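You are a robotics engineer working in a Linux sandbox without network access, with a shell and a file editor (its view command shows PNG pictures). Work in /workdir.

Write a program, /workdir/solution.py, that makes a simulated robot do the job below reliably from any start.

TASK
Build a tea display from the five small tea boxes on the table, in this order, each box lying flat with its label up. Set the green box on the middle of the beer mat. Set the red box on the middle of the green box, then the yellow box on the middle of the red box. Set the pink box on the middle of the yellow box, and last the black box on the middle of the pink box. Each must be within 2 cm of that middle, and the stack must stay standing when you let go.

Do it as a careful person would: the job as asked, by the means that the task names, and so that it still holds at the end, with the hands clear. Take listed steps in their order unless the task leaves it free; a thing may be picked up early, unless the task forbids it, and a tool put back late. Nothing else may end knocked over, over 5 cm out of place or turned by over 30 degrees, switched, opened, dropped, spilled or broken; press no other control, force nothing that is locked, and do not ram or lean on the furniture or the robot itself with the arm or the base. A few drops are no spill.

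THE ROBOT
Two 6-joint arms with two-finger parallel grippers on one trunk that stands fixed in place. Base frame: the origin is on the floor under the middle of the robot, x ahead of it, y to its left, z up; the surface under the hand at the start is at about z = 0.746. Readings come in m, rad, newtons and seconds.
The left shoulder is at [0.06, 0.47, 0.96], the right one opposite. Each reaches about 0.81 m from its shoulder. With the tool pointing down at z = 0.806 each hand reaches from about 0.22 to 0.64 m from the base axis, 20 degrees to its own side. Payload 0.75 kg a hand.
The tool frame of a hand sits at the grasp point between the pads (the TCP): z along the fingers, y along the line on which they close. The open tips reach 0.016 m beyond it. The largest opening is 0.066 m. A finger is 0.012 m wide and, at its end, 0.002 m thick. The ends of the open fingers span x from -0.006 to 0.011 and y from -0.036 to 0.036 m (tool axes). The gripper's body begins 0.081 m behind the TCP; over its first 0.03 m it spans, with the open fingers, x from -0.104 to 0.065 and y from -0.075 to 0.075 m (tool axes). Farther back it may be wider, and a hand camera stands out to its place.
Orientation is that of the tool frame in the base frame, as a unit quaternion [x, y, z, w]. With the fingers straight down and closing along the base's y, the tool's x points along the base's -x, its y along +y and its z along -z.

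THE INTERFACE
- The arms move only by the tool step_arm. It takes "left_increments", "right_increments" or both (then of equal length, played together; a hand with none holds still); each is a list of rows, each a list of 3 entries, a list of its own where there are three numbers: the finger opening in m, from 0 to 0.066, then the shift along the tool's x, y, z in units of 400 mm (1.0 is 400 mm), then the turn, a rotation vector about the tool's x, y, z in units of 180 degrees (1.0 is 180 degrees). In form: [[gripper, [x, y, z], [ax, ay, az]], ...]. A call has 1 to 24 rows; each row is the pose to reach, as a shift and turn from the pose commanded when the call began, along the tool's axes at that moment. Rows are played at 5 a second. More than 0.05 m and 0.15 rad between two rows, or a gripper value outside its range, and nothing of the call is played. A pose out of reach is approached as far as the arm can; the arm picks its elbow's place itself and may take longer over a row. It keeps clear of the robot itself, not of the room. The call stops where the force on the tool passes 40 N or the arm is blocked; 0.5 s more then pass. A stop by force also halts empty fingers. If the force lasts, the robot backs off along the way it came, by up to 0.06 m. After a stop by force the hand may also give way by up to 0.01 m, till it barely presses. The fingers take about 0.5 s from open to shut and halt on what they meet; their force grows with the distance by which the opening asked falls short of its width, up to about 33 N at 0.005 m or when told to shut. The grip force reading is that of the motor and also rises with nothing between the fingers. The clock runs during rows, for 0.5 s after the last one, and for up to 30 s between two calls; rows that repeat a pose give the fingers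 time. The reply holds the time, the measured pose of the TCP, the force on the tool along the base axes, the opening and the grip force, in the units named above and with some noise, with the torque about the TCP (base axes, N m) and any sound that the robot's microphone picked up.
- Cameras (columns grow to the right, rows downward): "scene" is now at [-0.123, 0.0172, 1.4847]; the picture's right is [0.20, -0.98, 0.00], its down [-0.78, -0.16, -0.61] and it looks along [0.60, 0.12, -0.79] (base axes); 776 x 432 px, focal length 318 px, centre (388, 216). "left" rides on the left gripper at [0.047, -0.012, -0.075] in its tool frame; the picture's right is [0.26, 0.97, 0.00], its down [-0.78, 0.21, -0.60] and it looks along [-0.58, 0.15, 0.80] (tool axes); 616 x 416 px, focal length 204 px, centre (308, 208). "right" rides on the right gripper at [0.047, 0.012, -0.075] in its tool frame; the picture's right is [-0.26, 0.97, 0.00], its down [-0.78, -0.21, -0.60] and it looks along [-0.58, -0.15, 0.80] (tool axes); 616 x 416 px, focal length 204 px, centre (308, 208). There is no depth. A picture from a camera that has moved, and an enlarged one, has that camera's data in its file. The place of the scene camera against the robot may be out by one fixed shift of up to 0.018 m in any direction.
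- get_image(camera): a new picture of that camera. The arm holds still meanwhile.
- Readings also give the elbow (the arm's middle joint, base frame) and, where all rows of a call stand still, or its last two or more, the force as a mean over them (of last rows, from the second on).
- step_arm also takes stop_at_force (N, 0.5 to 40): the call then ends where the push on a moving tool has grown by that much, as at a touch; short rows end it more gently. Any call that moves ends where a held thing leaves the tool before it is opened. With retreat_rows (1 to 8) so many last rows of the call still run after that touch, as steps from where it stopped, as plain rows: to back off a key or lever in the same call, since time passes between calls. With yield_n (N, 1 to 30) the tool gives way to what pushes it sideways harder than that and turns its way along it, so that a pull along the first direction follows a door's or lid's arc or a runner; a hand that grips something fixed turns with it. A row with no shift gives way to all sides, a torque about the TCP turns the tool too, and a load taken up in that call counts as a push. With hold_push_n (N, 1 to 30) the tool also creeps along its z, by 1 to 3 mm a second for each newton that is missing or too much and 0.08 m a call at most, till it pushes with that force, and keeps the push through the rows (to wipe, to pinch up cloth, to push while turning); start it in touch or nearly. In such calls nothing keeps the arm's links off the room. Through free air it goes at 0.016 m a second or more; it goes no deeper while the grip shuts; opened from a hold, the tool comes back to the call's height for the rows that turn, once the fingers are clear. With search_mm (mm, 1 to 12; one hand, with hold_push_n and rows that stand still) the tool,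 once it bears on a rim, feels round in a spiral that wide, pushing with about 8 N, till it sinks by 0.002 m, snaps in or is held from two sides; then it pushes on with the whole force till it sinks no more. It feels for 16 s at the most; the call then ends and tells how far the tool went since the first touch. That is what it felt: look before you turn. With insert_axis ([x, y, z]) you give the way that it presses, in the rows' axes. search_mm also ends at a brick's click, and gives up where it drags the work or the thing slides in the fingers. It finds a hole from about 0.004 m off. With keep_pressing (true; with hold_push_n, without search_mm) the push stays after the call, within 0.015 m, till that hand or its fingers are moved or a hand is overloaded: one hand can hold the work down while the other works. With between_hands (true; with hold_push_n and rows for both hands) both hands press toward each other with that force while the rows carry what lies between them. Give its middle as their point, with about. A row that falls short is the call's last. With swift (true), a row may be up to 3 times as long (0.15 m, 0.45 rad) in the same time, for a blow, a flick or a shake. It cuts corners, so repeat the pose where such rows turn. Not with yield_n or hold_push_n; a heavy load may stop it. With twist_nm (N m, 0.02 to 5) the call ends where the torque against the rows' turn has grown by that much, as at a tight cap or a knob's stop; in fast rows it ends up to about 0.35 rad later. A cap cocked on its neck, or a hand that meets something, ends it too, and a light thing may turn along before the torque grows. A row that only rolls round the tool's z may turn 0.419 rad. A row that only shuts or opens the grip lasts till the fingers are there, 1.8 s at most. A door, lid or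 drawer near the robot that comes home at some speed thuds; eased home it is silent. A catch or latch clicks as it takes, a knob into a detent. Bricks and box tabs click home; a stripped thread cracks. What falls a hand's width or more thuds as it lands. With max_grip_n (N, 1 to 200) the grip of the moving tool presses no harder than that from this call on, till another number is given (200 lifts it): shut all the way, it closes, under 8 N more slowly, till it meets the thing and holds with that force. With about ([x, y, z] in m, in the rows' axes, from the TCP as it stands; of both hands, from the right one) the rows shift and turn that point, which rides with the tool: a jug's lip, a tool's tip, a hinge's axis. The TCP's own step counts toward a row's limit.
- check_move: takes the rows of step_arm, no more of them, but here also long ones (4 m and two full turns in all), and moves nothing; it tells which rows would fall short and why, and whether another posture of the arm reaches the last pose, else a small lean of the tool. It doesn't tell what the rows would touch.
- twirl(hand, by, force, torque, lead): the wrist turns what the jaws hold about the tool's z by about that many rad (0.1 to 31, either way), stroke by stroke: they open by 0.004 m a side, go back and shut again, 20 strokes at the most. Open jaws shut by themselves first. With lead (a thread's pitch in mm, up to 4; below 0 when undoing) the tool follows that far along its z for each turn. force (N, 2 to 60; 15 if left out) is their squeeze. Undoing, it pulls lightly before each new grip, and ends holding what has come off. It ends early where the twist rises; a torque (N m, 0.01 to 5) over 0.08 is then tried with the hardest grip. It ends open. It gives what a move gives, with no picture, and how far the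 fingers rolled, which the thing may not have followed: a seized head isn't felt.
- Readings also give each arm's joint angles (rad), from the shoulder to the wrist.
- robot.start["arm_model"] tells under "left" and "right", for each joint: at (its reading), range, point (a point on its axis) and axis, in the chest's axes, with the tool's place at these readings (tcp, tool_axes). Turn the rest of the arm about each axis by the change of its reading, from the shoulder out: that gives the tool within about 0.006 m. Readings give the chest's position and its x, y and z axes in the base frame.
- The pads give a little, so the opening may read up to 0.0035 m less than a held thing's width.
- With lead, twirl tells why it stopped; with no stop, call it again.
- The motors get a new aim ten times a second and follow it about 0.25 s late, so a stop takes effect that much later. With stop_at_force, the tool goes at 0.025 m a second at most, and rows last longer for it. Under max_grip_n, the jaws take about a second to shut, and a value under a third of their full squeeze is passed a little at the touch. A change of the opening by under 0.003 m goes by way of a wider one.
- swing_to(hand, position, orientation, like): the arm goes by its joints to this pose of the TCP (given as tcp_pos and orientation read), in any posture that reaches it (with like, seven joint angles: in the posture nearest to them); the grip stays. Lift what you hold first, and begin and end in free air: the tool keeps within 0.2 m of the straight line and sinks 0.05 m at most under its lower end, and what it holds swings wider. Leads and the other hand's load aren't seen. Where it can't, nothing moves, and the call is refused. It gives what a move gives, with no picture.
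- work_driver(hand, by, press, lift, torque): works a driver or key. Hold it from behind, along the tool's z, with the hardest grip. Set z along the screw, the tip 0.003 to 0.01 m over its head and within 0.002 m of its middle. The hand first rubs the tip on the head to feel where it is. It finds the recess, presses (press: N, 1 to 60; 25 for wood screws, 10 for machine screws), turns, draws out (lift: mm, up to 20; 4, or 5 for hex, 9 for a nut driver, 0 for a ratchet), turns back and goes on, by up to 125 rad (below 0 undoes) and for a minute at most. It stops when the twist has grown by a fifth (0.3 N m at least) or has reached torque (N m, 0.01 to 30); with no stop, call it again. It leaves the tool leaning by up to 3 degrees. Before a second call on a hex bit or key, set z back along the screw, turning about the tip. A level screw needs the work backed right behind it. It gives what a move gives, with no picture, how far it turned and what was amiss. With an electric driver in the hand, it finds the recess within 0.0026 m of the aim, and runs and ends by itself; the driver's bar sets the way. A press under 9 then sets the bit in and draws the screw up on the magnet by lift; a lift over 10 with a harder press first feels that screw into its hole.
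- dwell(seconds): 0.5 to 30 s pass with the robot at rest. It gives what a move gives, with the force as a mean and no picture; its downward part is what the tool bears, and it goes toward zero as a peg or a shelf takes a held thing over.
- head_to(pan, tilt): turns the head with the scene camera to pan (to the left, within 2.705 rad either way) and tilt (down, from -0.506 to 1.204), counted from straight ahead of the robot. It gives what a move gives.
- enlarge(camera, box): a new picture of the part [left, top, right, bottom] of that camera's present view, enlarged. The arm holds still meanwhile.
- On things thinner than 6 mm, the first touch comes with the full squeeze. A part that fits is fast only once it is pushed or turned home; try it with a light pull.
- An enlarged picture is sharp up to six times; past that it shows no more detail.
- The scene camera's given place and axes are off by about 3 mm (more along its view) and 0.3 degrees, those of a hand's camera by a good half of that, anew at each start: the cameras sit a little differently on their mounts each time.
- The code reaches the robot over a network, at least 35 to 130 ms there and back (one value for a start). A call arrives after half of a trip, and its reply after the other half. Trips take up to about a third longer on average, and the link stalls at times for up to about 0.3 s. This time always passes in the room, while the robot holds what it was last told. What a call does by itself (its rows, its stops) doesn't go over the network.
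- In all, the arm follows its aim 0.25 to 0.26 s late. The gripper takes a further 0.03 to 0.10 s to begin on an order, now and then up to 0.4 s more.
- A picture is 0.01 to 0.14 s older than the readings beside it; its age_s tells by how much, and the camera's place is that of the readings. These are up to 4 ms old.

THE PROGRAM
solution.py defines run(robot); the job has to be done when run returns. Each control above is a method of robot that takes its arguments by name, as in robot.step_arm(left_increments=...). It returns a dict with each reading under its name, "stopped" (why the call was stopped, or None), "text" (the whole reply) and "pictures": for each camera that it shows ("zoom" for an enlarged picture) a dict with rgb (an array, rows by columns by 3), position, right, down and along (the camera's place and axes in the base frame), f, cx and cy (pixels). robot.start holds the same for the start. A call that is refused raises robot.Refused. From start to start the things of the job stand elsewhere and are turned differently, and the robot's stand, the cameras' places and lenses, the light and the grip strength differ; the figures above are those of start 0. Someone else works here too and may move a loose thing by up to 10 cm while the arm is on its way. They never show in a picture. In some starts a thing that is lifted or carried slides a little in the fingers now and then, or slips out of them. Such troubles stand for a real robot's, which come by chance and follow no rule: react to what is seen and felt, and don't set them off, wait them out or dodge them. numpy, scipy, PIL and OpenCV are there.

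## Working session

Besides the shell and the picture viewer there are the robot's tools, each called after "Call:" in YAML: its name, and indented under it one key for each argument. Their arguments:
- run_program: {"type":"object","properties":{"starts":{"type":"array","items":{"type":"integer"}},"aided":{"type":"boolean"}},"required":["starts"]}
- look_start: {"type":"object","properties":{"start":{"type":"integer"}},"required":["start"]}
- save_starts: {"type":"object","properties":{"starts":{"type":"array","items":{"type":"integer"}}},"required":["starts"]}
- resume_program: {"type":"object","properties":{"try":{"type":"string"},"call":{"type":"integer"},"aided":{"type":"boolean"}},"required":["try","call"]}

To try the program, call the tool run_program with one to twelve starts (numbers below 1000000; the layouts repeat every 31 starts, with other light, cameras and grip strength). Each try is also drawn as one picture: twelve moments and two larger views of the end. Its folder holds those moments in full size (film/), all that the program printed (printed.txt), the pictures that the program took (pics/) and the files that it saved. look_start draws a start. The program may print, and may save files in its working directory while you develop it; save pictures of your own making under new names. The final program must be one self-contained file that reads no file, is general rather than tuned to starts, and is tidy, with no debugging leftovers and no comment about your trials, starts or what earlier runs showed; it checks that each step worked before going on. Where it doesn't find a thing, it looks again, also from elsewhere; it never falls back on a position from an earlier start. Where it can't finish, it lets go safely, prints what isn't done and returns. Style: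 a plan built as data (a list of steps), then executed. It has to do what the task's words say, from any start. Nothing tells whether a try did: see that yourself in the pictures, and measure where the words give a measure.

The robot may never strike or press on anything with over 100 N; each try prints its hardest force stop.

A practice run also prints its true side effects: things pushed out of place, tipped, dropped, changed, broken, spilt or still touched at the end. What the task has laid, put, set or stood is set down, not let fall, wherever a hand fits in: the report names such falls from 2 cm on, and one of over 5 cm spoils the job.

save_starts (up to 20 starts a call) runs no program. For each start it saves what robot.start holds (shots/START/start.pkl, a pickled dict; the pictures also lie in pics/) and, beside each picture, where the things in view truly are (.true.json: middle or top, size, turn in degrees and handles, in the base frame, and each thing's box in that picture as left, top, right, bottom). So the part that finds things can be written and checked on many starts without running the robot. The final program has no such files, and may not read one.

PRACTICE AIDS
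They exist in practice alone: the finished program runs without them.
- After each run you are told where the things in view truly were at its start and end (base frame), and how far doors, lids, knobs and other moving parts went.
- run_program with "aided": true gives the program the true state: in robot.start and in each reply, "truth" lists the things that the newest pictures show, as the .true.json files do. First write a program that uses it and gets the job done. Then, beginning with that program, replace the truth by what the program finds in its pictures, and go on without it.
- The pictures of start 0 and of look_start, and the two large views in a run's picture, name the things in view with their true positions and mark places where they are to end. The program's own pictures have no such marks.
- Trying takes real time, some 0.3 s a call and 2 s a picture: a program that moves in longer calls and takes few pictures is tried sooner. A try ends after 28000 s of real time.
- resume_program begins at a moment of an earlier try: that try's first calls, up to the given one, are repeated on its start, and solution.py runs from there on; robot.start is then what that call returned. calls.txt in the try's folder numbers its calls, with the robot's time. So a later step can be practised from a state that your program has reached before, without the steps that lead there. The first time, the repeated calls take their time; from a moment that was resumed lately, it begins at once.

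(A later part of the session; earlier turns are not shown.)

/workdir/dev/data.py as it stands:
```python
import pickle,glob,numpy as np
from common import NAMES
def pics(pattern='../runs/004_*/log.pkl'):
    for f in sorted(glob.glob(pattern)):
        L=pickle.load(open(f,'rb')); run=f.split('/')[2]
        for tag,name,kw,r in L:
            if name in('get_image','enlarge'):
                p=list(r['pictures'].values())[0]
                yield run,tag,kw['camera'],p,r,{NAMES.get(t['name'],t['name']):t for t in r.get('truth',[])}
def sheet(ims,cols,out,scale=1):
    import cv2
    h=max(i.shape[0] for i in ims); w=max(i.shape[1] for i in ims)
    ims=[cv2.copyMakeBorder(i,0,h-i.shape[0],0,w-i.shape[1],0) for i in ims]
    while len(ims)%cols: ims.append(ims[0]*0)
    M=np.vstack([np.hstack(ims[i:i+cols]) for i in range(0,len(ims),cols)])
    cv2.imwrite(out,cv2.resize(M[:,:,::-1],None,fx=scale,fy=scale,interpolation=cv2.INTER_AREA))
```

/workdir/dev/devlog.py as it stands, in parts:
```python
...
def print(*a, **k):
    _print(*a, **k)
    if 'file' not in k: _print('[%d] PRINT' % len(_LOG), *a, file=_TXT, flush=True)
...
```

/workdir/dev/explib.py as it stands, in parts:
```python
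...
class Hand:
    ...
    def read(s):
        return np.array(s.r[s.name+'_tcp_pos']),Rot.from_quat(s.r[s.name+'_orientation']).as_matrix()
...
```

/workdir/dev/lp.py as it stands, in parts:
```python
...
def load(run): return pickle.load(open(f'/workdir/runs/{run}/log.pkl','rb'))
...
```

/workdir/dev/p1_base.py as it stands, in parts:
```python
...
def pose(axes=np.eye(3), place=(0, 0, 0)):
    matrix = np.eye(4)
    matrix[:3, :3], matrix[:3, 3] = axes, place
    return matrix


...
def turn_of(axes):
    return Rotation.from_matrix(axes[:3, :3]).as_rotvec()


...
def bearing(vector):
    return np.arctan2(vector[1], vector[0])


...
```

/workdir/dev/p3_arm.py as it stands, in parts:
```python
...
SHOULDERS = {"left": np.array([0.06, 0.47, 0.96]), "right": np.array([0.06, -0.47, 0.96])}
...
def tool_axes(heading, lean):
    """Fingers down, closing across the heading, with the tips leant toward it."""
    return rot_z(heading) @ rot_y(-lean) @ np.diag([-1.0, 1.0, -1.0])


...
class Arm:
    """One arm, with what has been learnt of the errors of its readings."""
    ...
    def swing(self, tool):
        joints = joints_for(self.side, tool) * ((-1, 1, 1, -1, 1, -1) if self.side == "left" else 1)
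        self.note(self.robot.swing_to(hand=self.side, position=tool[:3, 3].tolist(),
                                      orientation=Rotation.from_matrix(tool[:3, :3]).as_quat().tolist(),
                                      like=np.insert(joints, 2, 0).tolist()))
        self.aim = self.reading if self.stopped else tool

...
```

```bash
cd /workdir/dev && cat p6_job.py; cat devlog.py ed.py sm.sh cs.py
```

```text
# ---------------------------------------------------------------- making a move

PARKS = {"left": pose(tool_axes(0, 0), (0.3, 0.52, 1.05)), "right": pose(tool_axes(0, 0), (0.3, -0.52, 1.05))}
HAND_SLACK = [0.015, 0.015, 0.015, 0.06, 0.06, 0.15]
HELD_SLACK = [0.001, 0.005, 0.005, 0.08, 0.02, 0.02]
NEAR_YAW = np.arange(-12, 13, 6) * DEG
STRAIGHTEST = 0.6  # past this elbow angle, friction reads as a blow
MOST_MOVES = 22


def sight(arm, view, name, thing):
    """Corrects the arm's idea of its place by a known thing; tells by how much."""
    def fits():
        yield refit(view, name, thing, HAND_SLACK)
        for rise in (0, -0.01, 0.01, -0.02, 0.02):
            yield find_level(view, name, thing[:3, 3] + rise * UP, 0.03, yaw_of(thing) + NEAR_YAW, HAND_SLACK)

    fit = best_fit(fits(), 0.88)
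    if fit is None or not arm.learn(fit.pose, thing):
        raise Trouble(f"{name} is not where it was")
    return apart(fit.pose, thing)


def check_reach(arm, tool):
    if arm.joints_at(tool)[2] < STRAIGHTEST:
        raise Trouble(f"it is too far for the {arm.side} arm")


def approach(arm, box, thing, tool, height):
    """Brings the open hand to a height over a pose, till two looks at the box agree."""
    hover = hover_pose(tool)
    arm.move(raised(arm, hover, TRAVEL_Z), speed=FAST)
    arm.move(hover, speed=CARRY)
    arm.tried.append(tool)
    sight(arm, arm.view(), box, thing)
    check_reach(arm, tool)
    arm.move(shifted(tool, (height + 0.01) * UP))
    sight(arm, arm.view(), box, thing)
    for _ in range(3):
        arm.move(shifted(tool, height * UP))
        if sight(arm, arm.view(), box, thing) < 0.002:
            return
    raise Trouble(f"{box} does not lie still")


def take(arm, box, thing, grip):
    approach(arm, box, thing, grip, 0.029)
    arm.settle(shifted(grip, 0.027 * UP), (0.003, 0.0007, 0.003))
    for height in (0.014, 0):
        arm.move(shifted(grip, height * UP))
        if arm.tool[2, 3] - grip[2, 3] - height > 0.0055:
            raise Trouble(f"a finger came down on {box}")
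    arm.set_fingers(0)
    if not arm.holds:
        raise Trouble(f"the fingers did not close on {box}")


def in_hand(arm, view, box, held):
    """The box's pose in the tool frame, as it may have slid; masks it in the view."""
    if not arm.holds:
        raise Trouble(f"{box} has left the fingers")
    best = Fit(arm.tool @ held, 300, 0, 0)
    for size, (x, z, swing) in itertools.product((0, 1, 2), itertools.product((0, -1, 1), repeat=3)):
        if best.share < 0.85 - 0.25 * (size == 2) and bool(size) == any((x, z, swing)):
            slip = pose(rot_y(0.12 * size * swing), (0.006 * size * x, 0, 0.006 * size * z))
            fit = fit_outline(view, lambda eye: outline(box, eye), arm.tool @ slip @ held, HELD_SLACK)
            best = max(best, fit._replace(length=fit.length * (1 - 0.04 * size)), key=lambda fit: fit.length)
    view.hide(apply(best.pose, corners(BOX_HALF)), 4)
    return inv(arm.tool) @ best.pose


def set_down(arm, release):
    """Lowers the box till it rests, lets go and lifts the fingers off it."""
    arm.move(shifted(release, 0.008 * UP))
    arm.settle(shifted(release, 0.006 * UP), 0.0025)
    for _ in range(2):
        arm.move(shifted(release, -0.003 * UP))
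        if arm.tool[2, 3] < release[2, 3] + 0.001:
            break
    arm.set_fingers(OPEN)


def put_back(move, thing, held):
    """Takes the box back the way it came, if it is still in the hand."""
    arm = move.arm
    for _ in range(3):
        try:
            if arm.holds:
                height = max(move.way[1][2, 3], arm.tool[2, 3])
                way = [raised(arm, tool, height) for tool in [arm.tool, *move.way[:0:-1]]]
                nearest = min(range(1, len(way)), key=lambda k: apart(way[k], way[0]))
                arm.move(way[0], *way[nearest:], move.way[0], speed=CARRY)
                set_down(arm, thing @ inv(in_hand(arm, arm.view(), move.box, held)))
            return
        except Trouble as trouble:
            print(f"While putting {move.box} back, {trouble}.")


def make_carry(table, move):
    arm, box, thing = move.arm, move.box, table.things[move.box]
    take(arm, box, thing, move.grip)
    held = inv(move.grip) @ thing
    goal = move.release @ held
    try:
        arm.move(move.way[0])
        arm.move(*move.way[1:], speed=CARRY)
        view = arm.view()
        held = in_hand(arm, view, box, held)
        if move.onto:
            sight(arm, view, move.onto, table.things[move.onto])
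            check_reach(arm, goal @ inv(held))
            arm.move(shifted(goal @ inv(held), 0.035 * UP), shifted(goal @ inv(held), 0.025 * UP), speed=CARRY / 2)
            view = arm.view()
            held = in_hand(arm, view, box, held)
            fit = refit(view, move.onto, table.things[move.onto], HAND_SLACK)
            if fit.visible > 0.3 and fit.share < 0.3:
                raise Trouble(f"{move.onto} is not where it was")
    except Trouble:
        arm.tried.append(arm.tool)
        put_back(move, thing, held)
        raise
    table.things[box] = goal
    set_down(arm, goal @ inv(held))


def make_slide(table, move):
    arm, box = move.arm, move.box
    approach(arm, box, table.things[box], move.start, 0.012)
    arm.set_fingers(SHUT)
    arm.settle(shifted(move.start, 0.005 * UP), 0.003)
    arm.move(shifted(move.start, -0.005 * UP))
    arm.move(shifted(move.end, -0.005 * UP))
    table.things[box] = shifted(table.things[box], move.end[:3, 3] - move.start[:3, 3])


def withdraw(arm):
    """Opens the hand and takes it up and out of the head camera's sight."""
    if arm.opening == 0:
        arm.set_fingers(OPEN)
    for _ in range(3):
        try:
            if arm.tool[2, 3] < TRAVEL_Z - 0.02:
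                clear = shifted(arm.tool, 0.035 * UP)
                arm.move(clear)
                arm.opening = OPEN
                arm.move(raised(arm, clear, max(TRAVEL_Z, clear[2, 3] + 0.02)), speed=CARRY)
            break
        except Trouble as trouble:
            print(trouble)
    arm.swing(PARKS[arm.side])


def run(robot):
    arms, table = [Arm(robot, side) for side in SHOULDERS], Table(robot)
    for arm in arms:
        arm.swing(PARKS[arm.side])
    for moves in itertools.count():
        table.survey()
        undone = list(itertools.dropwhile(table.is_done, PLAN))
        if not undone or moves == MOST_MOVES or set(undone[0]) & set(table.missing):
            break
        move = choose_move(table, arms, undone[0])
        if move is None:
            break
        arm = move.arm
        errors, doubt = arm.errors, arm.doubt
        try:
            (make_slide if isinstance(move, Slide) else make_carry)(table, move)
            withdraw(arm)
        except Trouble as trouble:
            print(f"Trying again, as {trouble}.")
            withdraw(arm)
            arm.errors, arm.doubt = errors, doubt + np.diag(ERROR_SPREAD ** 2) / 20
    for step in undone:
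        print(f"Not done: {step.box} onto {step.onto}")
    if not undone:
        print("The display stands.")


# ---- development harness (never part of the final file)
import pickle as _pickle, time as _time, traceback as _tb
_LOG = []
_TXT = open('dev.txt', 'w')
np.set_printoptions(suppress=True, precision=4, linewidth=200)
NAMES={'mint packet':'green','rooibos packet':'red','linden packet':'yellow','jasmine packet':'pink','black tea packet':'black','beer mat':'mat'}
TRUTH = {}
def say(*a):
    print('[%d]' % len(_LOG), *a, file=_TXT, flush=True)
class _Spy:
    def __init__(s, robot):
        s._r = robot; s.last = robot.start; s.start = robot.start; s.Refused = robot.Refused
        _LOG.append(('start', {}, robot.start)); s.note(robot.start)
    def note(s, r):
        for t in r.get('truth') or []:
            TRUTH[NAMES.get(t['name'], t['name'])] = t
    def __getattr__(s, name):
        def call(**kw):
            r = getattr(s._r, name)(**kw)
            _LOG.append((name, kw, r)); s.note(r)
            if 'left_tcp_pos' in r: s.last = r
            if r.get('stopped'): say('STOPPED', name, r['stopped'])
            return r
        return call
def tpose(n):
    t = TRUTH[n]; return pose(rot_z(t['yaw'] * DEG), t['centre'])
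def show(T):
    return '(%.4f %.4f %.4f) yaw %.1f tilt %.1f' % (*T[:3, 3], yaw_of(T) / DEG, np.arccos(min(1, abs(T[2, 2]))) / DEG)
def diff(a, b):
    d = inv(a) @ b
    return 'mm %s deg %s' % (np.round(d[:3, 3] * 1e3, 1), np.round(turn_of(d) / DEG, 1))
_move = Arm.move
def _lmove(s, *goals, **kw):
    try: _move(s, *goals, **kw)
    finally:
        j = joints_for(s.side, s.reading)
        say('  move', s.side[0], 't %.1f' % s.robot.last['time'], np.round(goals[-1][:3, 3], 3), 'err', diff(goals[-1], s.tool), 'dz %.1f' % ((s.tool[2, 3] - goals[-1][2, 3]) * 1e3), 'elbow %.2f' % j[2], 'lag', np.round((j - joints_for(s.side, s.aim)) * 1e3).astype(int), 'F', np.round(s.robot.last[s.side + '_wrist_force']).astype(int), 'w', s.width)
Arm.move = _lmove
def _wrap(name, after):
    f = globals().get(name)
    if f is None: return
    def g(*a, **k):
        r = f(*a, **k); after(r, *a, **k); return r
    globals()[name] = g
_bf = best_fit
_LAST = [None]
def best_fit(fits, enough):
    _LAST[0] = _bf(fits, enough); return _LAST[0]
_sight = sight
def sight(arm, view, name, thing):
    _CASES.append(dict(kind='sight', k=len(_LOG), camera=view.camera.copy(), clear=np.packbits(view.clear > .5), name=name, thing=thing))
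    try: return _sight(arm, view, name, thing)
    finally:
        f = _LAST[0]; _CASES[-1]['fit'] = f and tuple(f)
        say('   sight', name, None if f is None else 'share %.2f vis %.2f' % (f.share, f.visible) + ' off %s turn %s' % (np.round((f.pose - thing)[:3, 3] * 1e3, 1), np.round(turn_of(f.pose @ inv(thing)) / DEG, 1)))
_CASES = []
_ih = in_hand
def in_hand(arm, view, box, held):
    c = dict(kind='held', k=len(_LOG), camera=view.camera.copy(), clear=np.packbits(view.clear > .5), name=box, tool=arm.tool, held=held); _CASES.append(c)
    c['fit'] = _ih(arm, view, box, held); return c['fit']
_wrap('in_hand', lambda r, arm, view, box, held: say('   in hand', box, diff(held, r)))
def _chosen(m, table, arms, step):
    if m is None: say('NO MOVE', step); return
    if isinstance(m, Slide): say('SLIDE', m.box, m.arm.side, 'lean %.0f' % (lean_of(m.start) / DEG), np.round(m.end[:3, 3] - m.start[:3, 3], 3))
    else: say('CARRY', m.box, m.arm.side, 'lean %.0f' % (lean_of(m.grip) / DEG), 'onto', m.onto, np.round(m.release[:3, 3], 3), 'heights', [round(float(t[2, 3]), 3) for t in m.way])
_wrap('choose_move', _chosen)
_survey = Table.survey
def _lsurvey(s, *a):
    _survey(s, *a)
    say('SURVEY missing', s.missing, ' | '.join(n[:3] + ' ' + show(t) for n, t in s.things.items()))
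    if TRUTH: say(' TRUTH', ' | '.join(n[:3] + ' ' + show(tpose(n)) for n in s.things if n in TRUTH))
    _STATES.append((len(_LOG), dict(s.things), s.inside, s.clutter))
Table.survey = _lsurvey
_STATES = []
_print = print
def print(*a, **k):
    _print(*a, **k)
    if 'file' not in k: _print('[%d] PRINT' % len(_LOG), *a, file=_TXT, flush=True)
_run = run
def run(robot):
    try: _run(_Spy(robot))
    except Exception:
        say(_tb.format_exc()); print(_tb.format_exc()[-600:])
    finally: _pickle.dump(_CASES, open('marks.pkl', 'wb')); _pickle.dump(_LOG, open('log.pkl', 'wb')); _pickle.dump([(a,b,c,[tuple(x) for x in d]) for a,b,c,d in _STATES], open('states.pkl', 'wb'))
def sub(f,a,b):
    s=open(f).read(); assert s.count(a)==1,(f,a,s.count(a)); open(f,'w').write(s.replace(a,b))
def cut(f,a,b,new):
    "replaces from the start of a up to (not including) b"
    s=open(f).read(); assert s.count(a)==1,(f,a,s.count(a)); i=s.index(a); j=len(s) if b is None else s.index(b,i); open(f,'w').write(s[:i]+new+s[j:])
#!/bin/bash
# short summary of runs
for r in "$@"; do echo "== $r"; grep -E "SLIDE|CARRY|PRINT|STOPPED|NO MOVE|missing \[.+\] |Trace|Error|LOOK|TIP" /workdir/runs/$r/dev.txt | sed 's/ heights.*//; s/\(missing \[[^]]*\]\).*/\1/' | grep -v "missing \[\]" | cut -c1-140; done
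from tv import *
import pickle
from lp import load
HAND_SLACK = [0.015, 0.015, 0.015, 0.06, 0.06, 0.15]
def cases(*runs):
    import os
    for r in runs:
        if os.path.exists(f'/workdir/runs/{r}/cases.pkl'): C=pickle.load(open(f'/workdir/runs/{r}/cases.pkl','rb'))
        else:
            L=load(r); C=pickle.load(open(f'/workdir/runs/{r}/marks.pkl','rb'))
            for c in C:
                p=list(L[c['k']-1][2]['pictures'].values())[0]; v=View(p,c['camera'])
                c['view']=dict(rgb=p['rgb'],focal=v.focal,centre=v.centre,camera=v.camera,clear=np.unpackbits(c['clear'])[:v.clear.size].reshape(v.clear.shape))
        for c in C: c['run']=r; yield c
def mkview(p):
    v=View.__new__(View); v.__dict__.update(p); v.rgb=v.rgb.astype(np.float32); v.clear=v.clear.astype(np.float32); return v
def states(r): return pickle.load(open(f'/workdir/runs/{r}/states.pkl','rb'))
```

```bash
cd /workdir/dev && ls ../runs && ./sm.sh 008_start{2,3,4,6,7,8} && cat tv.py lp.py simplan.py && python3 - <<'E'
import pickle,sys
sys.path.insert(0,'.')
from lp import load
for r in ['008_start2','008_start3','008_start4','008_start6','008_start7','008_start8']:
    L=load(r)
    for k,(n,kw,rep) in enumerate(L):
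        t=rep.get('text','')
        if 'reach' in t or 'body' in t:
            import re
            print(r,k,n,[l[:200] for l in t.splitlines() if 'reach' in l or 'body' in l], rep.get('right_tcp_pos'), rep.get('left_tcp_pos'))
E
```

```text
003_start0
004_start1
004_start11
004_start17
004_start20
004_start27
004_start3
004_start30
004_start4
004_start5
004_start8
005_start0
006_start0
007_start0
007_start1
007_start5
008_start2
008_start3
008_start4
008_start6
008_start7
008_start8
009_start8
== 008_start2
[6] SLIDE green right lean 26 [-0.047 -0.017  0.   ]
[20] CARRY green right lean 30 onto mat [ 0.592 -0.065  0.772]
[45] CARRY red left lean 38 onto None [0.48  0.039 0.769]
[68] CARRY red right lean 38 onto green [ 0.593 -0.07   0.8  ]
[92] CARRY yellow right lean -0 onto None [ 0.42  -0.21   0.769]
[113] CARRY yellow right lean 38 onto red [ 0.594 -0.07   0.828]
[135] CARRY pink right lean 30 onto yellow [ 0.593 -0.068  0.856]
[160] CARRY black right lean 38 onto pink [ 0.592 -0.069  0.884]
[184] PRINT The display stands.
== 008_start3
[6] CARRY green right lean 30 onto mat [ 0.527 -0.024  0.772]
[30] SLIDE red left lean 39 [-0.047  0.017  0.   ]
[44] CARRY red left lean 30 onto green [ 0.524 -0.02   0.8  ]
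[68] CARRY yellow right lean 22 onto red [ 0.525 -0.029  0.828]
[91] CARRY pink left lean 38 onto yellow [ 0.525 -0.019  0.856]
[115] CARRY black right lean 30 onto pink [ 0.526 -0.03   0.884]
[140] PRINT The display stands.
== 008_start4
[6] CARRY green left lean 38 onto mat [0.409 0.231 0.772]
[30] CARRY red left lean -0 onto green [0.41  0.224 0.8  ]
[52] CARRY yellow left lean 15 onto red [0.407 0.226 0.828]
[74] CARRY pink left lean -0 onto yellow [0.41  0.223 0.856]
[105] SURVEY missing ['green', 'red', 'yellow', 'pink', 'mat']
[105] PRINT Not done: green onto mat
[105] PRINT Not done: red onto green
[105] PRINT Not done: yellow onto red
[105] PRINT Not done: pink onto yellow
[105] PRINT Not done: black onto pink
== 008_start6
[6] SLIDE green right lean 39 [-0.13   0.109  0.   ]
[22] CARRY green left lean 45 onto mat [0.625 0.086 0.772]
[45] CARRY red left lean 38 onto green [0.621 0.084 0.8  ]
[50] PRINT Trying again, as red is not where it was.
[54] CARRY red left lean 38 onto green [0.621 0.084 0.8  ]
[79] CARRY yellow left lean 38 onto red [0.62  0.083 0.828]
[104] CARRY pink left lean 38 onto yellow [0.62  0.081 0.856]
[126] CARRY black left lean 38 onto pink [0.62  0.079 0.884]
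[149] PRINT The display stands.
== 008_start7
[6] CARRY green right lean 7 onto None [ 0.569 -0.242  0.769]
[26] CARRY green right lean 38 onto mat [0.574 0.016 0.772]
[56] CARRY red left lean 45 onto green [0.578 0.032 0.8  ]
[64] PRINT Trying again, as a finger came down on red.
[68] CARRY red left lean 45 onto green [0.578 0.032 0.8  ]
[93] CARRY yellow right lean 7 onto None [ 0.42  -0.092  0.769]
[113] CARRY yellow left lean 38 onto red [0.577 0.027 0.828]
[139] CARRY yellow left lean 38 onto red [0.578 0.028 0.828]
[162] CARRY pink left lean -0 onto None [0.39  0.18  0.769]
[183] CARRY pink left lean 38 onto yellow [0.579 0.029 0.856]
[209] CARRY black left lean 38 onto pink [0.578 0.03  0.884]
[234] PRINT The display stands.
== 008_start8
[6] CARRY green right lean -0 onto mat [ 0.296 -0.358  0.772]
[28] SLIDE red right lean 26 [-0.069 -0.058  0.   ]
[43] CARRY red right lean -0 onto green [ 0.296 -0.359  0.8  ]
[66] CARRY yellow right lean -0 onto red [ 0.297 -0.358  0.828]
[75] PRINT Trying again, as a finger came down on yellow.
[79] CARRY yellow right lean -0 onto red [ 0.297 -0.358  0.828]
[102] CARRY pink right lean 45 onto yellow [ 0.288 -0.352  0.856]
[128] CARRY black right lean -0 onto pink [ 0.298 -0.36   0.884]
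[154] PRINT The display stands.
from data import *
import time
exec(open('p1_base.py').read()); exec(open('p2_vision.py').read())
from fing2 import MOUNT
np.set_printoptions(suppress=True,precision=2,linewidth=200)
def draw(v,fit,name,im=None,col=(0,255,255)):
    im=v.rgb.astype(np.uint8).copy() if im is None else im
    if fit is not None:
        T=fit.pose if hasattr(fit,'pose') else fit
        o=outline(name,apply(inv(T),v.camera[:3,3]))
        for u in v.project(apply(T,o.points)): cv2.circle(im,tuple(np.round(np.clip(u,-1e4,1e4)*16).astype(int)),14,col,-1,cv2.LINE_AA,4)
    return im
def tpose(t): return pose(rot_z(t['yaw']*DEG),t['centre'])
if __name__=='__main__':
  ims=[]
  for run,tag,cam,c,r,T in pics():
    if tag not in('things','table'): continue
    v=View(c); im=None; t0=time.time(); E=[]
    for n in BOXES+['mat']:
        f=find_level(v,n,np.array([.55,0,TABLE_Z+half_size(n)[2]]),.45,np.arange(0,90 if n=='mat' else 180,15)*DEG,[.02,.02,1e-4,1e-3,1e-3,.3])
        if f is None: print('MISS',run,tag,n); continue
        im=draw(v,f,n,im); E.append([*(f.pose[:2,3]-T[n]['centre'][:2])*1e3,wrap(yaw_of(f.pose)/DEG-T[n]['yaw'],90 if n=='mat' else 180),f.share])
    E=np.array(E); print(run,tag,round(time.time()-t0,2),'mean',E.mean(0),'std',E.std(0),'share',E[:,3])
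    if tag=='things': ims.append(im)
  sheet(ims[:6],2,'a.png')
import pickle,sys,cv2,numpy as np
from data import sheet
def load(run): return pickle.load(open(f'/workdir/runs/{run}/log.pkl','rb'))
if __name__=='__main__':
    L=load(sys.argv[1]); ims=[]
    for k in map(int,sys.argv[2:]):
        im=list(L[k-1][2]['pictures'].values())[0]['rgb'].copy(); cv2.putText(im,str(k),(5,20),0,.7,(255,255,0),2); ims.append(im)
    sheet(ims,3,'a.png',.85)
import sys,time,numpy as np
for f in ('p1_base.py','p2_vision.py','p2b_top.py','p3_arm.py','p4_table.py','p5_plan.py'): exec(open(f).read())
from common import start,truth
class R: pass
def world(i):
    r=R(); r.start=start(i); T=truth(i); tb=Table(r)
    tb.things={n:pose(rot_z(T[n]['yaw']*DEG),T[n]['centre']) for n in BOXES+['mat']}
    among=hull_mask(cell_of(np.vstack([apply(t,corners(half_size(n))) for n,t in tb.things.items()])))
    tb.inside=ndimage.distance_transform_edt(ndimage.distance_transform_edt(~among)*CELL<.03)*CELL
    tb.clutter=[Solid(pose(rot_z(t['yaw']*DEG),(*t['centre'][:2],TABLE_Z)),np.array([.05,.035,.15] if 'menu' in n else [.025,.025,.09])) for n,t in T.items() if n not in tb.things]
    return tb,[Arm(r,s) for s in SHOULDERS]
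def sim(i,rng=None):
    tb,arms=world(i); out=[]; t0=time.time(); tm=0
    who=None if rng is None else rng.choice(BOXES+['mat'])
    for k in range(25):
        todo=[s for s in PLAN if not tb.is_done(s)]
        if not todo: break
        s=todo[0]
        if who in s:
            P=Planner(tb,arms,who) if who!='mat' else None
            for _ in range(100):
                c=shifted(tb.things[who],rng.uniform(.06,.1)*ahead(rng.uniform(0,7)))
                if tb.depth_inside(c[:3,3])>0.01 and min(apart(c,t) for n,t in tb.things.items() if n!=who)>.1: tb.things[who]=c; out.append('~'+who); break
            who=None
        t1=time.time(); m=choose_move(tb,arms,s); tm=max(tm,time.time()-t1)
        if m is None: out.append('STUCK '+s.box+str(np.round(tb.things[s.box][:2,3],2))+str(np.round(tb.things['mat'][:2,3],2))); break
        s=Step(m.box,None)
        if isinstance(m,Slide):
            d=m.end[:3,3]-m.start[:3,3]; tb.things[s.box]=shifted(tb.things[s.box],.9*d); out.append('%s:S%s%d(%.2f)'%(s.box[0],m.arm.side[0],100*norm(d)+.5,m.arm.joints_at(m.start)[2]))
        else:
            tb.things[s.box]=m.release@inv(m.grip)@tb.things[s.box]
            out.append('%s:%s%s%d(%.2f,%.2f)'%(s.box[0],'C' if m.onto else 'T',m.arm.side[0],lean_of(m.grip)/DEG+.5,m.arm.joints_at(m.grip)[2],m.arm.joints_at(m.release)[2]))
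    print(i,'%.1f/%.1f'%(tm,time.time()-t0),' '.join(out),flush=True)
if __name__=='__main__':
    for i in range(31): sim(i,np.random.default_rng(i+100*int(sys.argv[1])) if len(sys.argv)>1 else None)
008_start7 229 step_arm ["left hand out of reach, approached as far as the arm can: row 1 (row 1: the arm can't take that pose from this posture; short by 0.0 m and 0.052 rad)"] [0.2997, -0.5196, 1.0472] [0.5662, 0.0196, 0.8819]
008_start8 74 step_arm ["right hand out of reach, approached as far as the arm can: row 2 (row 2: the arm would meet the robot's body; short by 0.005 m and 0.0 rad)"] [0.2439, -0.2517, 0.7787] [0.2997, 0.5198, 1.0463]
```

```bash
cd /workdir/dev && sed -n '/^\[113\] CARRY/,/^\[139\] CARRY/p' ../runs/008_start7/dev.txt | cut -c1-260; echo ...; sed -n '/^\[209\] CARRY/,$p' ../runs/008_start7/dev.txt | cut -c1-260; cat ../runs/009_start8/printed.txt | head -60
```

```text
[113] CARRY yellow left lean 38 onto red [0.577 0.027 0.828] heights [0.797, 0.847, 0.847, 0.863, 0.863]
[114]   move l t 173.6 [ 0.421 -0.051  0.96 ] err mm [ 2.2 -0.2  0.4] deg [-0.1  0.   0.2] dz -1.7 elbow 1.04 lag [ 4  2 27  1 -9  5] F [-16  19  -4] w 0.0661
[115]   move l t 175.6 [ 0.421 -0.051  0.854] err mm [-1.9  0.1  1. ] deg [-0.   0.2  0.4] dz 0.4 elbow 1.16 lag [  1   9 -12  13  11 -10] F [ 4 -4  6] w 0.0661
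[116]    sight yellow share 0.87 vis 1.00 off [-3.   0.3  2. ] turn [0.6 0.  0. ]
[117]   move l t 178.3 [ 0.42  -0.08   0.808] err mm [-0.9  1.5  0.2] deg [-0.2 -0.5 -1. ] dz 0.4 elbow 1.05 lag [ 5 11  8  9  9 -3] F [-14  17   6] w 0.0661
[118]    sight yellow share 0.99 vis 0.99 off [-0.2 -0.5 -0.4] turn [-0.2 -0.3  0.1]
[119]   move l t 179.6 [ 0.42  -0.08   0.798] err mm [-3.   1.3 -0.6] deg [-0.3 -0.7  0.1] dz 2.3 elbow 1.05 lag [ 4  8  1  4  5 -2] F [ 2 -2  5] w 0.0661
[120]    sight yellow share 0.99 vis 1.00 off [ 0.2 -0.1 -0. ] turn [-0.4 -0.4  0.1]
[121]   move l t 180.7 [ 0.42  -0.08   0.796] err mm [-0.7  0.2 -0.3] deg [-0.1 -0.2  0.3] dz 0.7 elbow 1.05 lag [ 4  8 -3 -6  7  2] F [ 4 -5  5] w 0.0661
[122]   move l t 182.0 [ 0.42  -0.08   0.783] err mm [-0.9 -0.6  0.1] deg [-0.3 -0.1  0.5] dz 0.5 elbow 1.05 lag [ 1  6 12  5 -2  1] F [-5  8  5] w 0.0661
[123]   move l t 183.4 [ 0.42  -0.08   0.769] err mm [ 2.4 -0.7  1.6] deg [0.1 0.2 0.1] dz -2.7 elbow 1.04 lag [-4  8 14  6  3 -1] F [-14  16   7] w 0.0661
[125]   move l t 186.9 [ 0.42  -0.08   0.797] err mm [ 1.3  1.3 -0.1] deg [-0.3 -0.2  0.1] dz -0.7 elbow 1.06 lag [  5  49  12  -8 -10  13] F [ 13 -16 -10] w 0.0585
[127]   move l t 193.1 [0.618 0.123 0.863] err mm [ 0.2 -1.2 -0. ] deg [-0.2  0.  -0.3] dz -0.1 elbow 1.22 lag [ 0 48  7  3  2 -4] F [ 23 -12  -5] w 0.0585
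[128]    in hand yellow mm [-0.6  0.9  2.2] deg [ 1.   0.3 -0. ]
[128]    sight red share 0.92 vis 0.90 off [ 0.7  0.3 -0.6] turn [ 0.1 -0.2 -0.3]
[129]   move l t 197.1 [0.576 0.028 0.851] err mm [ 1.1 -0.9  0.7] deg [-0.   0.2 -0.2] dz -1.3 elbow 1.04 lag [ 1 11  3  0  8 -2] F [-9 10  3] w 0.0585
[130]    in hand yellow mm [-2.3 -7.3  4.5] deg [-5.5 -0.2 -0.3]
[131]   move l t 199.1 [0.58  0.021 0.829] err mm [-2.9 -1.2 -1.4] deg [ 0.  -0.3  0. ] dz 3.0 elbow 1.11 lag [ 1  8 -2  0  9  0] F [ 4 -5  4] w 0.0585
[132]   move l t 200.1 [0.58  0.021 0.827] err mm [-0.4 -0.7 -0.3] deg [ 0.1 -0.4 -0. ] dz 0.5 elbow 1.12 lag [-4  5  5  2 -1 -4] F [ 5 -7  6] w 0.0585
[133]   move l t 201.3 [0.58  0.021 0.818] err mm [-5.5 -0.7 -3.4] deg [ 0.1 -0.7 -0. ] dz 6.2 elbow 1.12 lag [-5 -3  5 -2  1  2] F [-15  13  10] w 0.0585
[134]   move l t 202.4 [0.58  0.021 0.818] err mm [-6.1  0.1 -2.7] deg [ 0.  -1.  -0.1] dz 6.1 elbow 1.11 lag [ -5 -10   4  -3 -10  -4] F [-5  2 10] w 0.0585
[136]   move l t 207.0 [0.582 0.019 0.86 ] err mm [6.6 2.3 1.8] deg [-0.   1.1  0.4] dz -5.9 elbow 1.11 lag [-2 54 14 -3 -1  3] F [-3  1 -9] w 0.0659
[137]   move l t 209.2 [0.582 0.019 0.96 ] err mm [-2.3  0.5 -1.8] deg [ 0.1 -0.4  0.2] dz 2.9 elbow 0.96 lag [ 5 48 19 -3 -7  5] F [-2  2 -8] w 0.0659
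[139] SURVEY missing [] gre (0.5846 0.0207 0.7630) yaw 133.5 tilt 0.0 | red (0.5854 0.0219 0.7910) yaw 20.2 tilt 0.0 | yel (0.5899 0.0129 0.8190) yaw 50.1 tilt 0.0 | pin (0.3859 0.1726 0.7600) yaw 49.7 tilt 0.0 | bla (0.3829 0.0382 0.7600) yaw 168.4 tilt 0.0 |
[139]  TRUTH gre (0.5740 0.0260 0.7620) yaw 134.0 tilt 0.0 | red (0.5750 0.0270 0.7900) yaw -160.0 tilt 0.0 | yel (0.5790 0.0180 0.8180) yaw -130.0 tilt 0.0 | pin (0.3770 0.1760 0.7600) yaw -130.0 tilt 0.0 | bla (0.3740 0.0430 0.7600) yaw -11.0 tilt 0.0 | mat 
[139] CARRY yellow left lean 38 onto red [0.578 0.028 0.828] heights [0.856, 0.856, 0.856, 0.863, 0.863]
...
[209] CARRY black left lean 38 onto pink [0.578 0.03  0.884] heights [0.797, 0.897, 0.897, 0.919, 0.919]
[211]   move l t 328.9 [0.39  0.076 0.96 ] err mm [ 3.  -1.   1.6] deg [-0.2  0.4 -0.1] dz -3.1 elbow 1.60 lag [  2   3  23   9 -11  -5] F [-13  11  -2] w 0.0661
[212]   move l t 330.9 [0.39  0.076 0.854] err mm [ 0.1  0.7 -1.4] deg [-0.2 -0.  -0.1] dz 1.0 elbow 1.71 lag [-1  1  3  9  3 -7] F [ 4 -3  6] w 0.0661
[213]    sight black share 0.85 vis 1.00 off [-0.2 -0.1 -1.3] turn [ 0.2 -0.2 -0.2]
[214]   move l t 333.9 [0.385 0.047 0.808] err mm [ 3.3 -2.4  1.6] deg [ 0.4  0.1 -0.3] dz -3.2 elbow 1.66 lag [ 5  6 11  7  6 -4] F [-10  10   6] w 0.0661
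[215]    sight black share 0.79 vis 1.00 off [0.6 0.3 0.5] turn [ 0.1  0.2 -0.3]
[216]   move l t 335.4 [0.385 0.047 0.798] err mm [-0.1  0.4 -0.2] deg [ 0.1 -0.4 -0.1] dz 0.2 elbow 1.65 lag [-1  7  9  5  9 -4] F [-8  7  5] w 0.0661
[217]    sight black share 0.79 vis 1.00 off [-0.  -0.2  0.3] turn [0.2 0.1 0.1]
[218]   move l t 337.1 [0.385 0.047 0.783] err mm [0.1 0.2 0.4] deg [-0.2 -0.  -0. ] dz -0.3 elbow 1.65 lag [ 2  7  9  6  5 -4] F [-10  10   6] w 0.0661
[219]   move l t 338.4 [0.385 0.047 0.769] err mm [ 0.4 -0.  -0. ] deg [-0.2  0.2  0.1] dz -0.2 elbow 1.65 lag [ 2  6 11  8  1 -4] F [-8 10  6] w 0.0661
[221]   move l t 342.0 [0.385 0.047 0.797] err mm [1.3 1.8 0. ] deg [-0.3  0.2  0.3] dz -0.8 elbow 1.65 lag [-1 46  0  0 -7  9] F [  9 -10 -10] w 0.0583
[223]   move l t 348.4 [0.619 0.126 0.919] err mm [-0.5 -0.1  0.7] deg [-0.1 -0.2 -0.3] dz -0.3 elbow 1.15 lag [ 2 51  4  1  1 -1] F [ 24 -14  -1] w 0.0583
[224]    in hand black mm [-0.4 -0.1  1. ] deg [ 1.  -0.   0.3]
[224]    sight pink share 1.00 vis 0.86 off [-0.3 -0.3 -0.2] turn [-0.3 -0.8  0.8]
[225]   move l t 352.5 [0.578 0.03  0.908] err mm [-1.9  0.3 -0. ] deg [-0.2 -0.2 -0.1] dz 1.2 elbow 0.97 lag [ 2 13 -5  4  8 -3] F [ 5 -4  7] w 0.0583
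[226]    in hand black mm [-1.9 -5.6  3.6] deg [-4.5  0.2  0.1]
[227]   move l t 354.6 [0.58  0.025 0.887] err mm [ 2.1 -0.8  1.3] deg [-0.2  0.2  0. ] dz -2.4 elbow 1.08 lag [ 0 11 -4  6  9 -5] F [ 6 -4  6] w 0.0583
[228]   move l t 355.7 [0.58  0.025 0.876] err mm [-6.2 -0.7 -4.6] deg [ 0.1 -0.8  0. ] dz 7.5 elbow 1.09 lag [-4 -1 -5  5  5 -4] F [ 2 -3  8] w 0.0584
[229]   move l t 356.9 [0.58  0.025 0.876] err mm [-5.3  0.  -3.3] deg [ 0.1 -0.9 -0.2] dz 6.0 elbow 1.09 lag [-3 -8 -4 -5 -6  2] F [ 8 -7 11] w 0.0583
[231]   move l t 360.7 [0.582 0.023 0.918] err mm [ 6.1  3.1 -2.4] deg [ 0.1 -2.5 -0.1] dz -2.3 elbow 1.15 lag [   1   10  112    7 -113   -8] F [ 1 -3 -8] w 0.0664
[232]   move l t 362.1 [0.582 0.023 0.96 ] err mm [ -6.9   0.4 -16.7] deg [ 0.1 -1.3 -0.1] dz 17.0 elbow 1.01 lag [   4  -42  158    5 -129   -8] F [-12  11  -7] w 0.0664
[234] SURVEY missing [] gre (0.5865 0.0208 0.7630) yaw 133.5 tilt 0.0 | red (0.5885 0.0220 0.7910) yaw 19.9 tilt 0.0 | yel (0.5884 0.0229 0.8190) yaw 49.5 tilt 0.0 | pin (0.5846 0.0242 0.8470) yaw 50.1 tilt 0.0 | bla (0.5886 0.0167 0.8750) yaw 50.0 tilt 0.0 | 
[234]  TRUTH gre (0.5760 0.0260 0.7620) yaw 134.0 tilt 0.0 | red (0.5780 0.0270 0.7900) yaw -160.0 tilt 0.0 | yel (0.5780 0.0280 0.8180) yaw -130.0 tilt 0.0 | pin (0.5760 0.0290 0.8460) yaw -129.0 tilt 0.0 | bla (0.5770 0.0220 0.8740) yaw 50.0 tilt 0.0 | mat (
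[234] PRINT The display stands.
{'stopped': None, 'text': 'right hand would fall short: row 3, 4 (row 3: joint 2 at its end (1 is at the shoulder); short by 0.558 m and 0.0 rad; another posture of the arm reaches the last pose)', 'right hand would fall short': 'row 3, 4 (row 3: joint 2 at its end (1 is at the shoulder); short by 0.558 m and 0.0 rad; another posture of the arm reaches the last pose)', 'truth': [{'name': 'mint packet', 'centre': [0.414, -0.438, 0.76], 'size': [0.06, 0.07, 0.028], 'yaw': -31.0, 'tilt': 0, 'foot_top_z': [0.746, 0.774]}, {'name': 'beer mat', 'centre': [0.295, -0.353, 0.747], 'size': [0.095, 0.095, 0.003], 'yaw': -45.0, 'tilt': 0, 'foot_top_z': [0.746, 0.749]}, {'name': 'rooibos packet', 'centre': [0.601, -0.113, 0.76], 'size': [0.06, 0.07, 0.028], 'yaw': -130.0, 'tilt': 0, 'foot_top_z': [0.746, 0.774]}, {'name': 'linden packet', 'centre': [0.244, -0.254, 0.76], 'size': [0.06, 0.07, 0.028], 'yaw': -38.0, 'tilt': 0, 'foot_top_z': [0.746, 0.774]}, {'name': 'jasmine packet', 'centre': [0.413, 0.031, 0.76], 'size': [0.06, 0.07, 0.028], 'yaw': -105.0, 'tilt': 0, 'foot_top_z': [0.746, 0.774]}, {'name': 'black tea packet', 'centre': [0.3, -0.17, 0.76], 'size': [0.06, 0.07, 0.028], 'yaw': -171.0, 'tilt': 0, 'foot_top_z': [0.746, 0.774]}, {'name': 'pepper pot', 'centre': [0.564, -0.482, 0.785], 'size': [0.042, 0.042, 0.078], 'yaw': 45.0, 'tilt': 0, 'foot_top_z': [0.746, 0.824]}, {'name': 'salt cellar', 'centre': [0.6, -0.447, 0.785], 'size': [0.042, 0.042, 0.078], 'yaw': 45.0, 'tilt': 0, 'foot_top_z': [0.746, 0.824]}, {'name': 'table menu', 'centre': [0.67, -0.348, 0.816], 'size': [0.1, 0.06, 0.14], 'yaw': -135.0, 'tilt': 0, 'foot_top_z': [0.746, 0.886]}]}
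{'stopped': None, 'text': 'every row is in reach', 'every row is in reach': '', 'truth': [{'name': 'mint packet', 'centre': [0.414, -0.438, 0.76], 'size': [0.06, 0.07, 0.028], 'yaw': -31.0, 'tilt': 0, 'foot_top_z': [0.746, 0.774]}, {'name': 'beer mat', 'centre': [0.295, -0.353, 0.747], 'size': [0.095, 0.095, 0.003], 'yaw': -45.0, 'tilt': 0, 'foot_top_z': [0.746, 0.749]}, {'name': 'rooibos packet', 'centre': [0.601, -0.113, 0.76], 'size': [0.06, 0.07, 0.028], 'yaw': -130.0, 'tilt': 0, 'foot_top_z': [0.746, 0.774]}, {'name': 'linden packet', 'centre': [0.244, -0.254, 0.76], 'size': [0.06, 0.07, 0.028], 'yaw': -38.0, 'tilt': 0, 'foot_top_z': [0.746, 0.774]}, {'name': 'jasmine packet', 'centre': [0.413, 0.031, 0.76], 'size': [0.06, 0.07, 0.028], 'yaw': -105.0, 'tilt': 0, 'foot_top_z': [0.746, 0.774]}, {'name': 'black tea packet', 'centre': [0.3, -0.17, 0.76], 'size': [0.06, 0.07, 0.028], 'yaw': -171.0, 'tilt': 0, 'foot_top_z': [0.746, 0.774]}, {'name': 'pepper pot', 'centre': [0.564, -0.482, 0.785], 'size': [0.042, 0.042, 0.078], 'yaw': 45.0, 'tilt': 0, 'foot_top_z': [0.746, 0.824]}, {'name': 'salt cellar', 'centre': [0.6, -0.447, 0.785], 'size': [0.042, 0.042, 0.078], 'yaw': 45.0, 'tilt': 0, 'foot_top_z': [0.746, 0.824]}, {'name': 'table menu', 'centre': [0.67, -0.348, 0.816], 'size': [0.1, 0.06, 0.14], 'yaw': -135.0, 'tilt': 0, 'foot_top_z': [0.746, 0.886]}]}
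Refused('it found no way there; nothing moved')
```

```bash
cd /workdir/dev && python3 - <<'E'
import pickle,sys,numpy as np
from lp import load
np.set_printoptions(suppress=True,precision=3,linewidth=200)
L=load('008_start7')
for k in range(224,234):
    n,kw,rep=L[k]
    print(k,n,rep.get('left_joint angles'),rep.get('left_tcp_pos'),rep.get('left_wrist_force'), len(kw.get('left_increments',[])))
print(L[229][1]); print(L[229][2]['text'][:1500])
print(L[228][1])
am=L[0][2]['arm_model']['left']
print(am)
E
```

```text
224 step_arm [0.737, 0.799, 0.0, 0.972, -0.082, 0.719, 0.075] [0.5647, 0.0264, 0.9083] [4.8, -3.9, 6.8] 15
225 get_image None None None 0
226 step_arm [0.742, 0.803, 0.0, 1.082, -0.091, 0.534, 0.089] [0.5638, 0.0211, 0.884] [5.6, -4.3, 6.5] 5
227 step_arm [0.74, 0.806, 0.0, 1.087, -0.079, 0.508, 0.073] [0.5654, 0.0196, 0.8829] [1.5, -3.4, 8.4] 3
228 step_arm [0.738, 0.806, 0.0, 1.091, -0.086, 0.499, 0.084] [0.566, 0.02, 0.8813] [7.7, -6.7, 11.4] 3
229 step_arm [0.74, 0.806, 0.0, 1.091, -0.093, 0.499, 0.091] [0.5662, 0.0196, 0.8819] [-0.5, -0.3, -1.5] 4
230 step_arm [0.735, 0.724, 0.0, 1.152, -0.089, 0.48, 0.086] [0.5635, 0.0259, 0.9146] [0.7, -2.6, -7.9] 8
231 step_arm [0.74, 0.681, 0.0, 1.012, -0.086, 0.682, 0.084] [0.563, 0.025, 0.9761] [-11.9, 11.3, -7.2] 4
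232 swing_to [-0.197, -0.353, 0.0, 1.981, -0.007, 1.525, -0.199] [0.3042, 0.5201, 1.0451] [11.9, 2.2, 3.7] 0
233 enlarge None None None 0
{'left_increments': [[0.066, [5.551115123125783e-16, 0.0, 0.0], [-3.7480529464896196e-18, 3.6792414796001857e-17, -8.392563705415494e-18]], [0.066, [5.551115123125783e-16, 0.0, 0.0], [-3.7480529464896196e-18, 3.6792414796001857e-17, -8.392563705415494e-18]], [0.066, [5.551115123125783e-16, 0.0, 0.0], [-3.7480529464896196e-18, 3.6792414796001857e-17, -8.392563705415494e-18]], [0.066, [5.551115123125783e-16, 0.0, 0.0], [-3.7480529464896196e-18, 3.6792414796001857e-17, -8.392563705415494e-18]]], 'max_grip_n': 18}
time: 358.5
left_tcp_pos: [0.5662, 0.0196, 0.8819]
left_orientation: [0.324, 0.873, -0.114, 0.347]
left_wrist_force: [-0.5, -0.3, -1.5]
left_mean force: [-4.25, 5.07, -0.76]
left_ft_torque: [-0.06, -0.21, -0.01]
left_gripper_width: 0.0664
left_gripper_force: 0.0
left_joint angles: [0.74, 0.806, 0.0, 1.091, -0.093, 0.499, 0.091]
left_elbow: [0.2494, 0.2977, 1.1237]
left hand out of reach, approached as far as the arm can: row 1 (row 1: the arm can't take that pose from this posture; short by 0.0 m and 0.052 rad)
right_tcp_pos: [0.2997, -0.5196, 1.0472]
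right_orientation: [-0.001, 1.0, 0.0, -0.005]
right_wrist_force: [-0.1, 0.2, 0.6]
right_mean force: [0.16, 0.3, -0.25]
right_ft_torque: [-0.01, -0.03, 0.02]
right_gripper_width: 0.0659
right_gripper_force: 0.1
right_joint angles: [-0.202, -0.37, 0.0, 1.988, -0.002, 1.534, -0.204]
right_elbow: [0.0055, -0.4589, 1.2603]
left joints allow a turn about the tool's z of: [3.142, -2.967]
chest position: [-0.0002, -0.0001, 0.9601]
chest axes: [[1.0, 0.0, 0.0], [0.0, 1.0, 0.0], [0.0, 0.0, 1.0]]
head pan, tilt: [0.002, 0.878]
{'left_increments': [[0, [0.008548162128502457, -1.3529817975699299e-06, 0.005461880480651937], [-0.00011422720030643949, 0.002950174887037393, 5.936200178064094e-05]], [0, [0.015993338279482183, 0.0018863704040344986, 0.010982935134813965], [-0.0014383944653498678, 0.005130170696426168, -0.00040406897645909657]], [0, [0.015993338279482183, 0.0018863704040344986, 0.010982935134813965], [-0.0014383944653498725, 0.005130170696426159, -0.00040406897645909516]]]}
{'at': [0.74805, 0.30892, 0.0, 1.48004, 0.0014, 1.36589, 0.747], 'range': [[-3.05433, 3.05433], [-1.81514, 1.22173], [0.0, 0.0], [0.03491, 3.10669], [-3.05433, 3.05433], [-1.8326, 2.19911], [-3.05433, 3.05433]], 'point': [[0.06, 0.47, -0.048], [0.06, 0.47, 0.0], [0.06, 0.47, 0.0], [0.1685, 0.3694, 0.2677], [0.3116, 0.2366, 0.2244], [0.3832, 0.1702, 0.2027], [0.382, 0.171, 0.098]], 'axis': [[0.0, 0.0, -1.0], [0.6802, 0.7331, 0.0], [0.0, 0.0, 0.0], [0.6802, 0.7331, 0.0], [-0.7157, 0.664, 0.2165], [0.6799, 0.7333, -0.0013], [0.0107, -0.0081, 0.9999]], 'slides': [False, False, False, False, False, False, False], 'tcp': [0.3811, 0.1718, 0.003], 'tool_axes': [[-1.0, -0.0001, 0.0099], [0.0, 1.0, 0.0081], [-0.0099, 0.0081, -0.9999]]}
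```

```bash
cd /workdir/dev && sed -n '226,232p' ../runs/008_start7/calls.txt | cut -c1-200; cat > ../solution.py <<'E'
def run(robot):
    z=[0.066,[0,0,0],[0,0,0]]
    def show(r): print(r['left_joint angles'], r['left_tcp_pos'], r['left_orientation'], [l for l in r['text'].splitlines() if 'reach' in l])
    show(robot.start)
    print(robot.check_move(left_increments=[z])['text'])
    show(robot.step_arm(left_increments=[z]*4,max_grip_n=18))
    print(robot.check_move(left_increments=[z])['text'])
    show(robot.step_arm(left_increments=[z]*4))
    show(robot.step_arm(left_increments=[[0.066,[0.06,0,-0.06],[0,0,0]]]*4))
E
```

```text
226 354.6 s step_arm
227 355.7 s step_arm
228 356.9 s step_arm
229 358.5 s step_arm
230 360.7 s step_arm
231 362.1 s step_arm
232 364.0 s swing_to
```

Call:
resume_program:
  try: "008_start7"
  call: 228

```text
start 7: the program ran to its end; ended at 362 s after 5 calls; force stops 0; side effects: jasmine packet is still touched; jasmine packet does not stay where it was left; rooibos packet does not stay where it was left; mint packet does not stay where it was left; picture: runs/010_start7/film.png
truly, at the start (base frame, m): mint packet middle [0.567, -0.279, 0.76], turned 107.0 degrees; beer mat middle [0.571, 0.027, 0.747], turned 8.0 degrees; rooibos packet middle [0.669, 0.135, 0.76], turned -94.0 degrees; linden packet middle [0.502, -0.116, 0.76], turned 129.0 degrees; jasmine packet middle [0.377, 0.176, 0.76], turned -130.0 degrees; black tea packet middle [0.374, 0.043, 0.76], turned -11.0 degrees
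truly, at the end (base frame, m): mint packet middle [0.57, 0.028, 0.769], turned 133.0 degrees; beer mat middle [0.572, 0.028, 0.747], turned 9.0 degrees; rooibos packet middle [0.566, 0.035, 0.796], turned -160.0 degrees; linden packet middle [0.561, 0.043, 0.823], turned -132.0 degrees; jasmine packet middle [0.557, 0.051, 0.849], turned -131.0 degrees; black tea packet middle [0.554, 0.051, 0.877], turned 50.0 degrees; table menu middle [0.836, 0.14, 0.816], turned -90.0 degrees; salt cellar middle [0.856, 0.02, 0.785], turned 90.0 degrees; pepper pot middle [0.856, -0.03, 0.785], turned 90.0 degrees
[0.74, 0.806, 0.0, 1.091, -0.091, 0.503, 0.089] [0.5659, 0.0203, 0.8814] [0.324, 0.873, -0.114, 0.345] []
every row is in reach
[0.74, 0.806, 0.0, 1.089, -0.093, 0.503, 0.094] [0.5661, 0.0197, 0.8819] [0.323, 0.873, -0.114, 0.346] []
every row is in reach
[0.74, 0.806, 0.0, 1.089, -0.093, 0.504, 0.094] [0.5661, 0.0198, 0.8819] [0.323, 0.873, -0.114, 0.346] []
[0.733, 0.691, 0.0, 1.318, -0.11, 0.394, 0.089] [0.5435, 0.0452, 0.8788] [0.333, 0.871, -0.11, 0.345] []
```

```bash
cd /workdir/dev && python3 - <<'E'
parts=['p1_base.py','p2_vision.py','p2b_top.py','p3_arm.py','p4_table.py','p5_plan.py']
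s='\n\n\n'.join(open(p).read().strip('\n') for p in parts)+'''
import pickle,re
def run(robot):
    arm=Arm(robot,'right'); out=[]
    arm.swing(pose(tool_axes(0,0),(0.36,-0.3,0.96)))
    for y in (-0.55,-0.45,-0.35,-0.25,-0.15,-0.05,0.05):
        for dh in (-1.57,-0.8,0,0.8,1.57):
            for lean in (0,0.35,0.7):
                h=bearing(np.array([0.25,y,0])-SHOULDERS['right'])+dh
                ax=tool_axes(h,lean)
                xs=np.arange(0.36,0.14,-0.01)
                way=[pose(ax,(0.36,y,0.9))]+[pose(ax,(x,y,0.769)) for x in xs][:23]
                steps=[inv(arm.aim)@w for w in way]
                rows=[[0.066,(s[:3,3]/0.4).tolist(),(turn_of(s)/np.pi).tolist()] for s in steps]
                try: t=robot.check_move(right_increments=rows)['text']
                except robot.Refused as e: t='REF '+str(e)
                out.append((y,dh,lean,way,t))
    pickle.dump(out,open('probe.pkl','wb'))
    print(len(out))
'''
open('../solution.py','w').write(s)
E
```

```text
(no output)
```

Call:
run_program:
  starts: [8]

```text
start 8: the program ran to its end; ended at 11 s after 106 calls; force stops 0; side effects: none; picture: runs/011_start8/film.png
truly, at the start (base frame, m): mint packet middle [0.414, -0.438, 0.76], turned -31.0 degrees; beer mat middle [0.295, -0.353, 0.747], turned -45.0 degrees; rooibos packet middle [0.601, -0.113, 0.76], turned -130.0 degrees; linden packet middle [0.244, -0.254, 0.76], turned -38.0 degrees; jasmine packet middle [0.413, 0.031, 0.76], turned -105.0 degrees; black tea packet middle [0.3, -0.17, 0.76], turned -171.0 degrees; pepper pot middle [0.564, -0.482, 0.785], turned 45.0 degrees; salt cellar middle [0.6, -0.447, 0.785], turned 45.0 degrees; table menu middle [0.67, -0.348, 0.816], turned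 -135.0 degrees
truly, at the end (base frame, m): mint packet middle [0.414, -0.438, 0.76], turned -31.0 degrees; beer mat middle [0.295, -0.353, 0.747], turned -45.0 degrees; rooibos packet middle [0.601, -0.113, 0.76], turned -130.0 degrees; linden packet middle [0.244, -0.254, 0.76], turned -38.0 degrees; jasmine packet middle [0.413, 0.031, 0.76], turned -105.0 degrees; black tea packet middle [0.3, -0.17, 0.76], turned -171.0 degrees; pepper pot middle [0.564, -0.482, 0.785], turned 45.0 degrees; salt cellar middle [0.6, -0.447, 0.785], turned 45.0 degrees; table menu middle [0.67, -0.348, 0.816], turned -135.0 degrees
105
```

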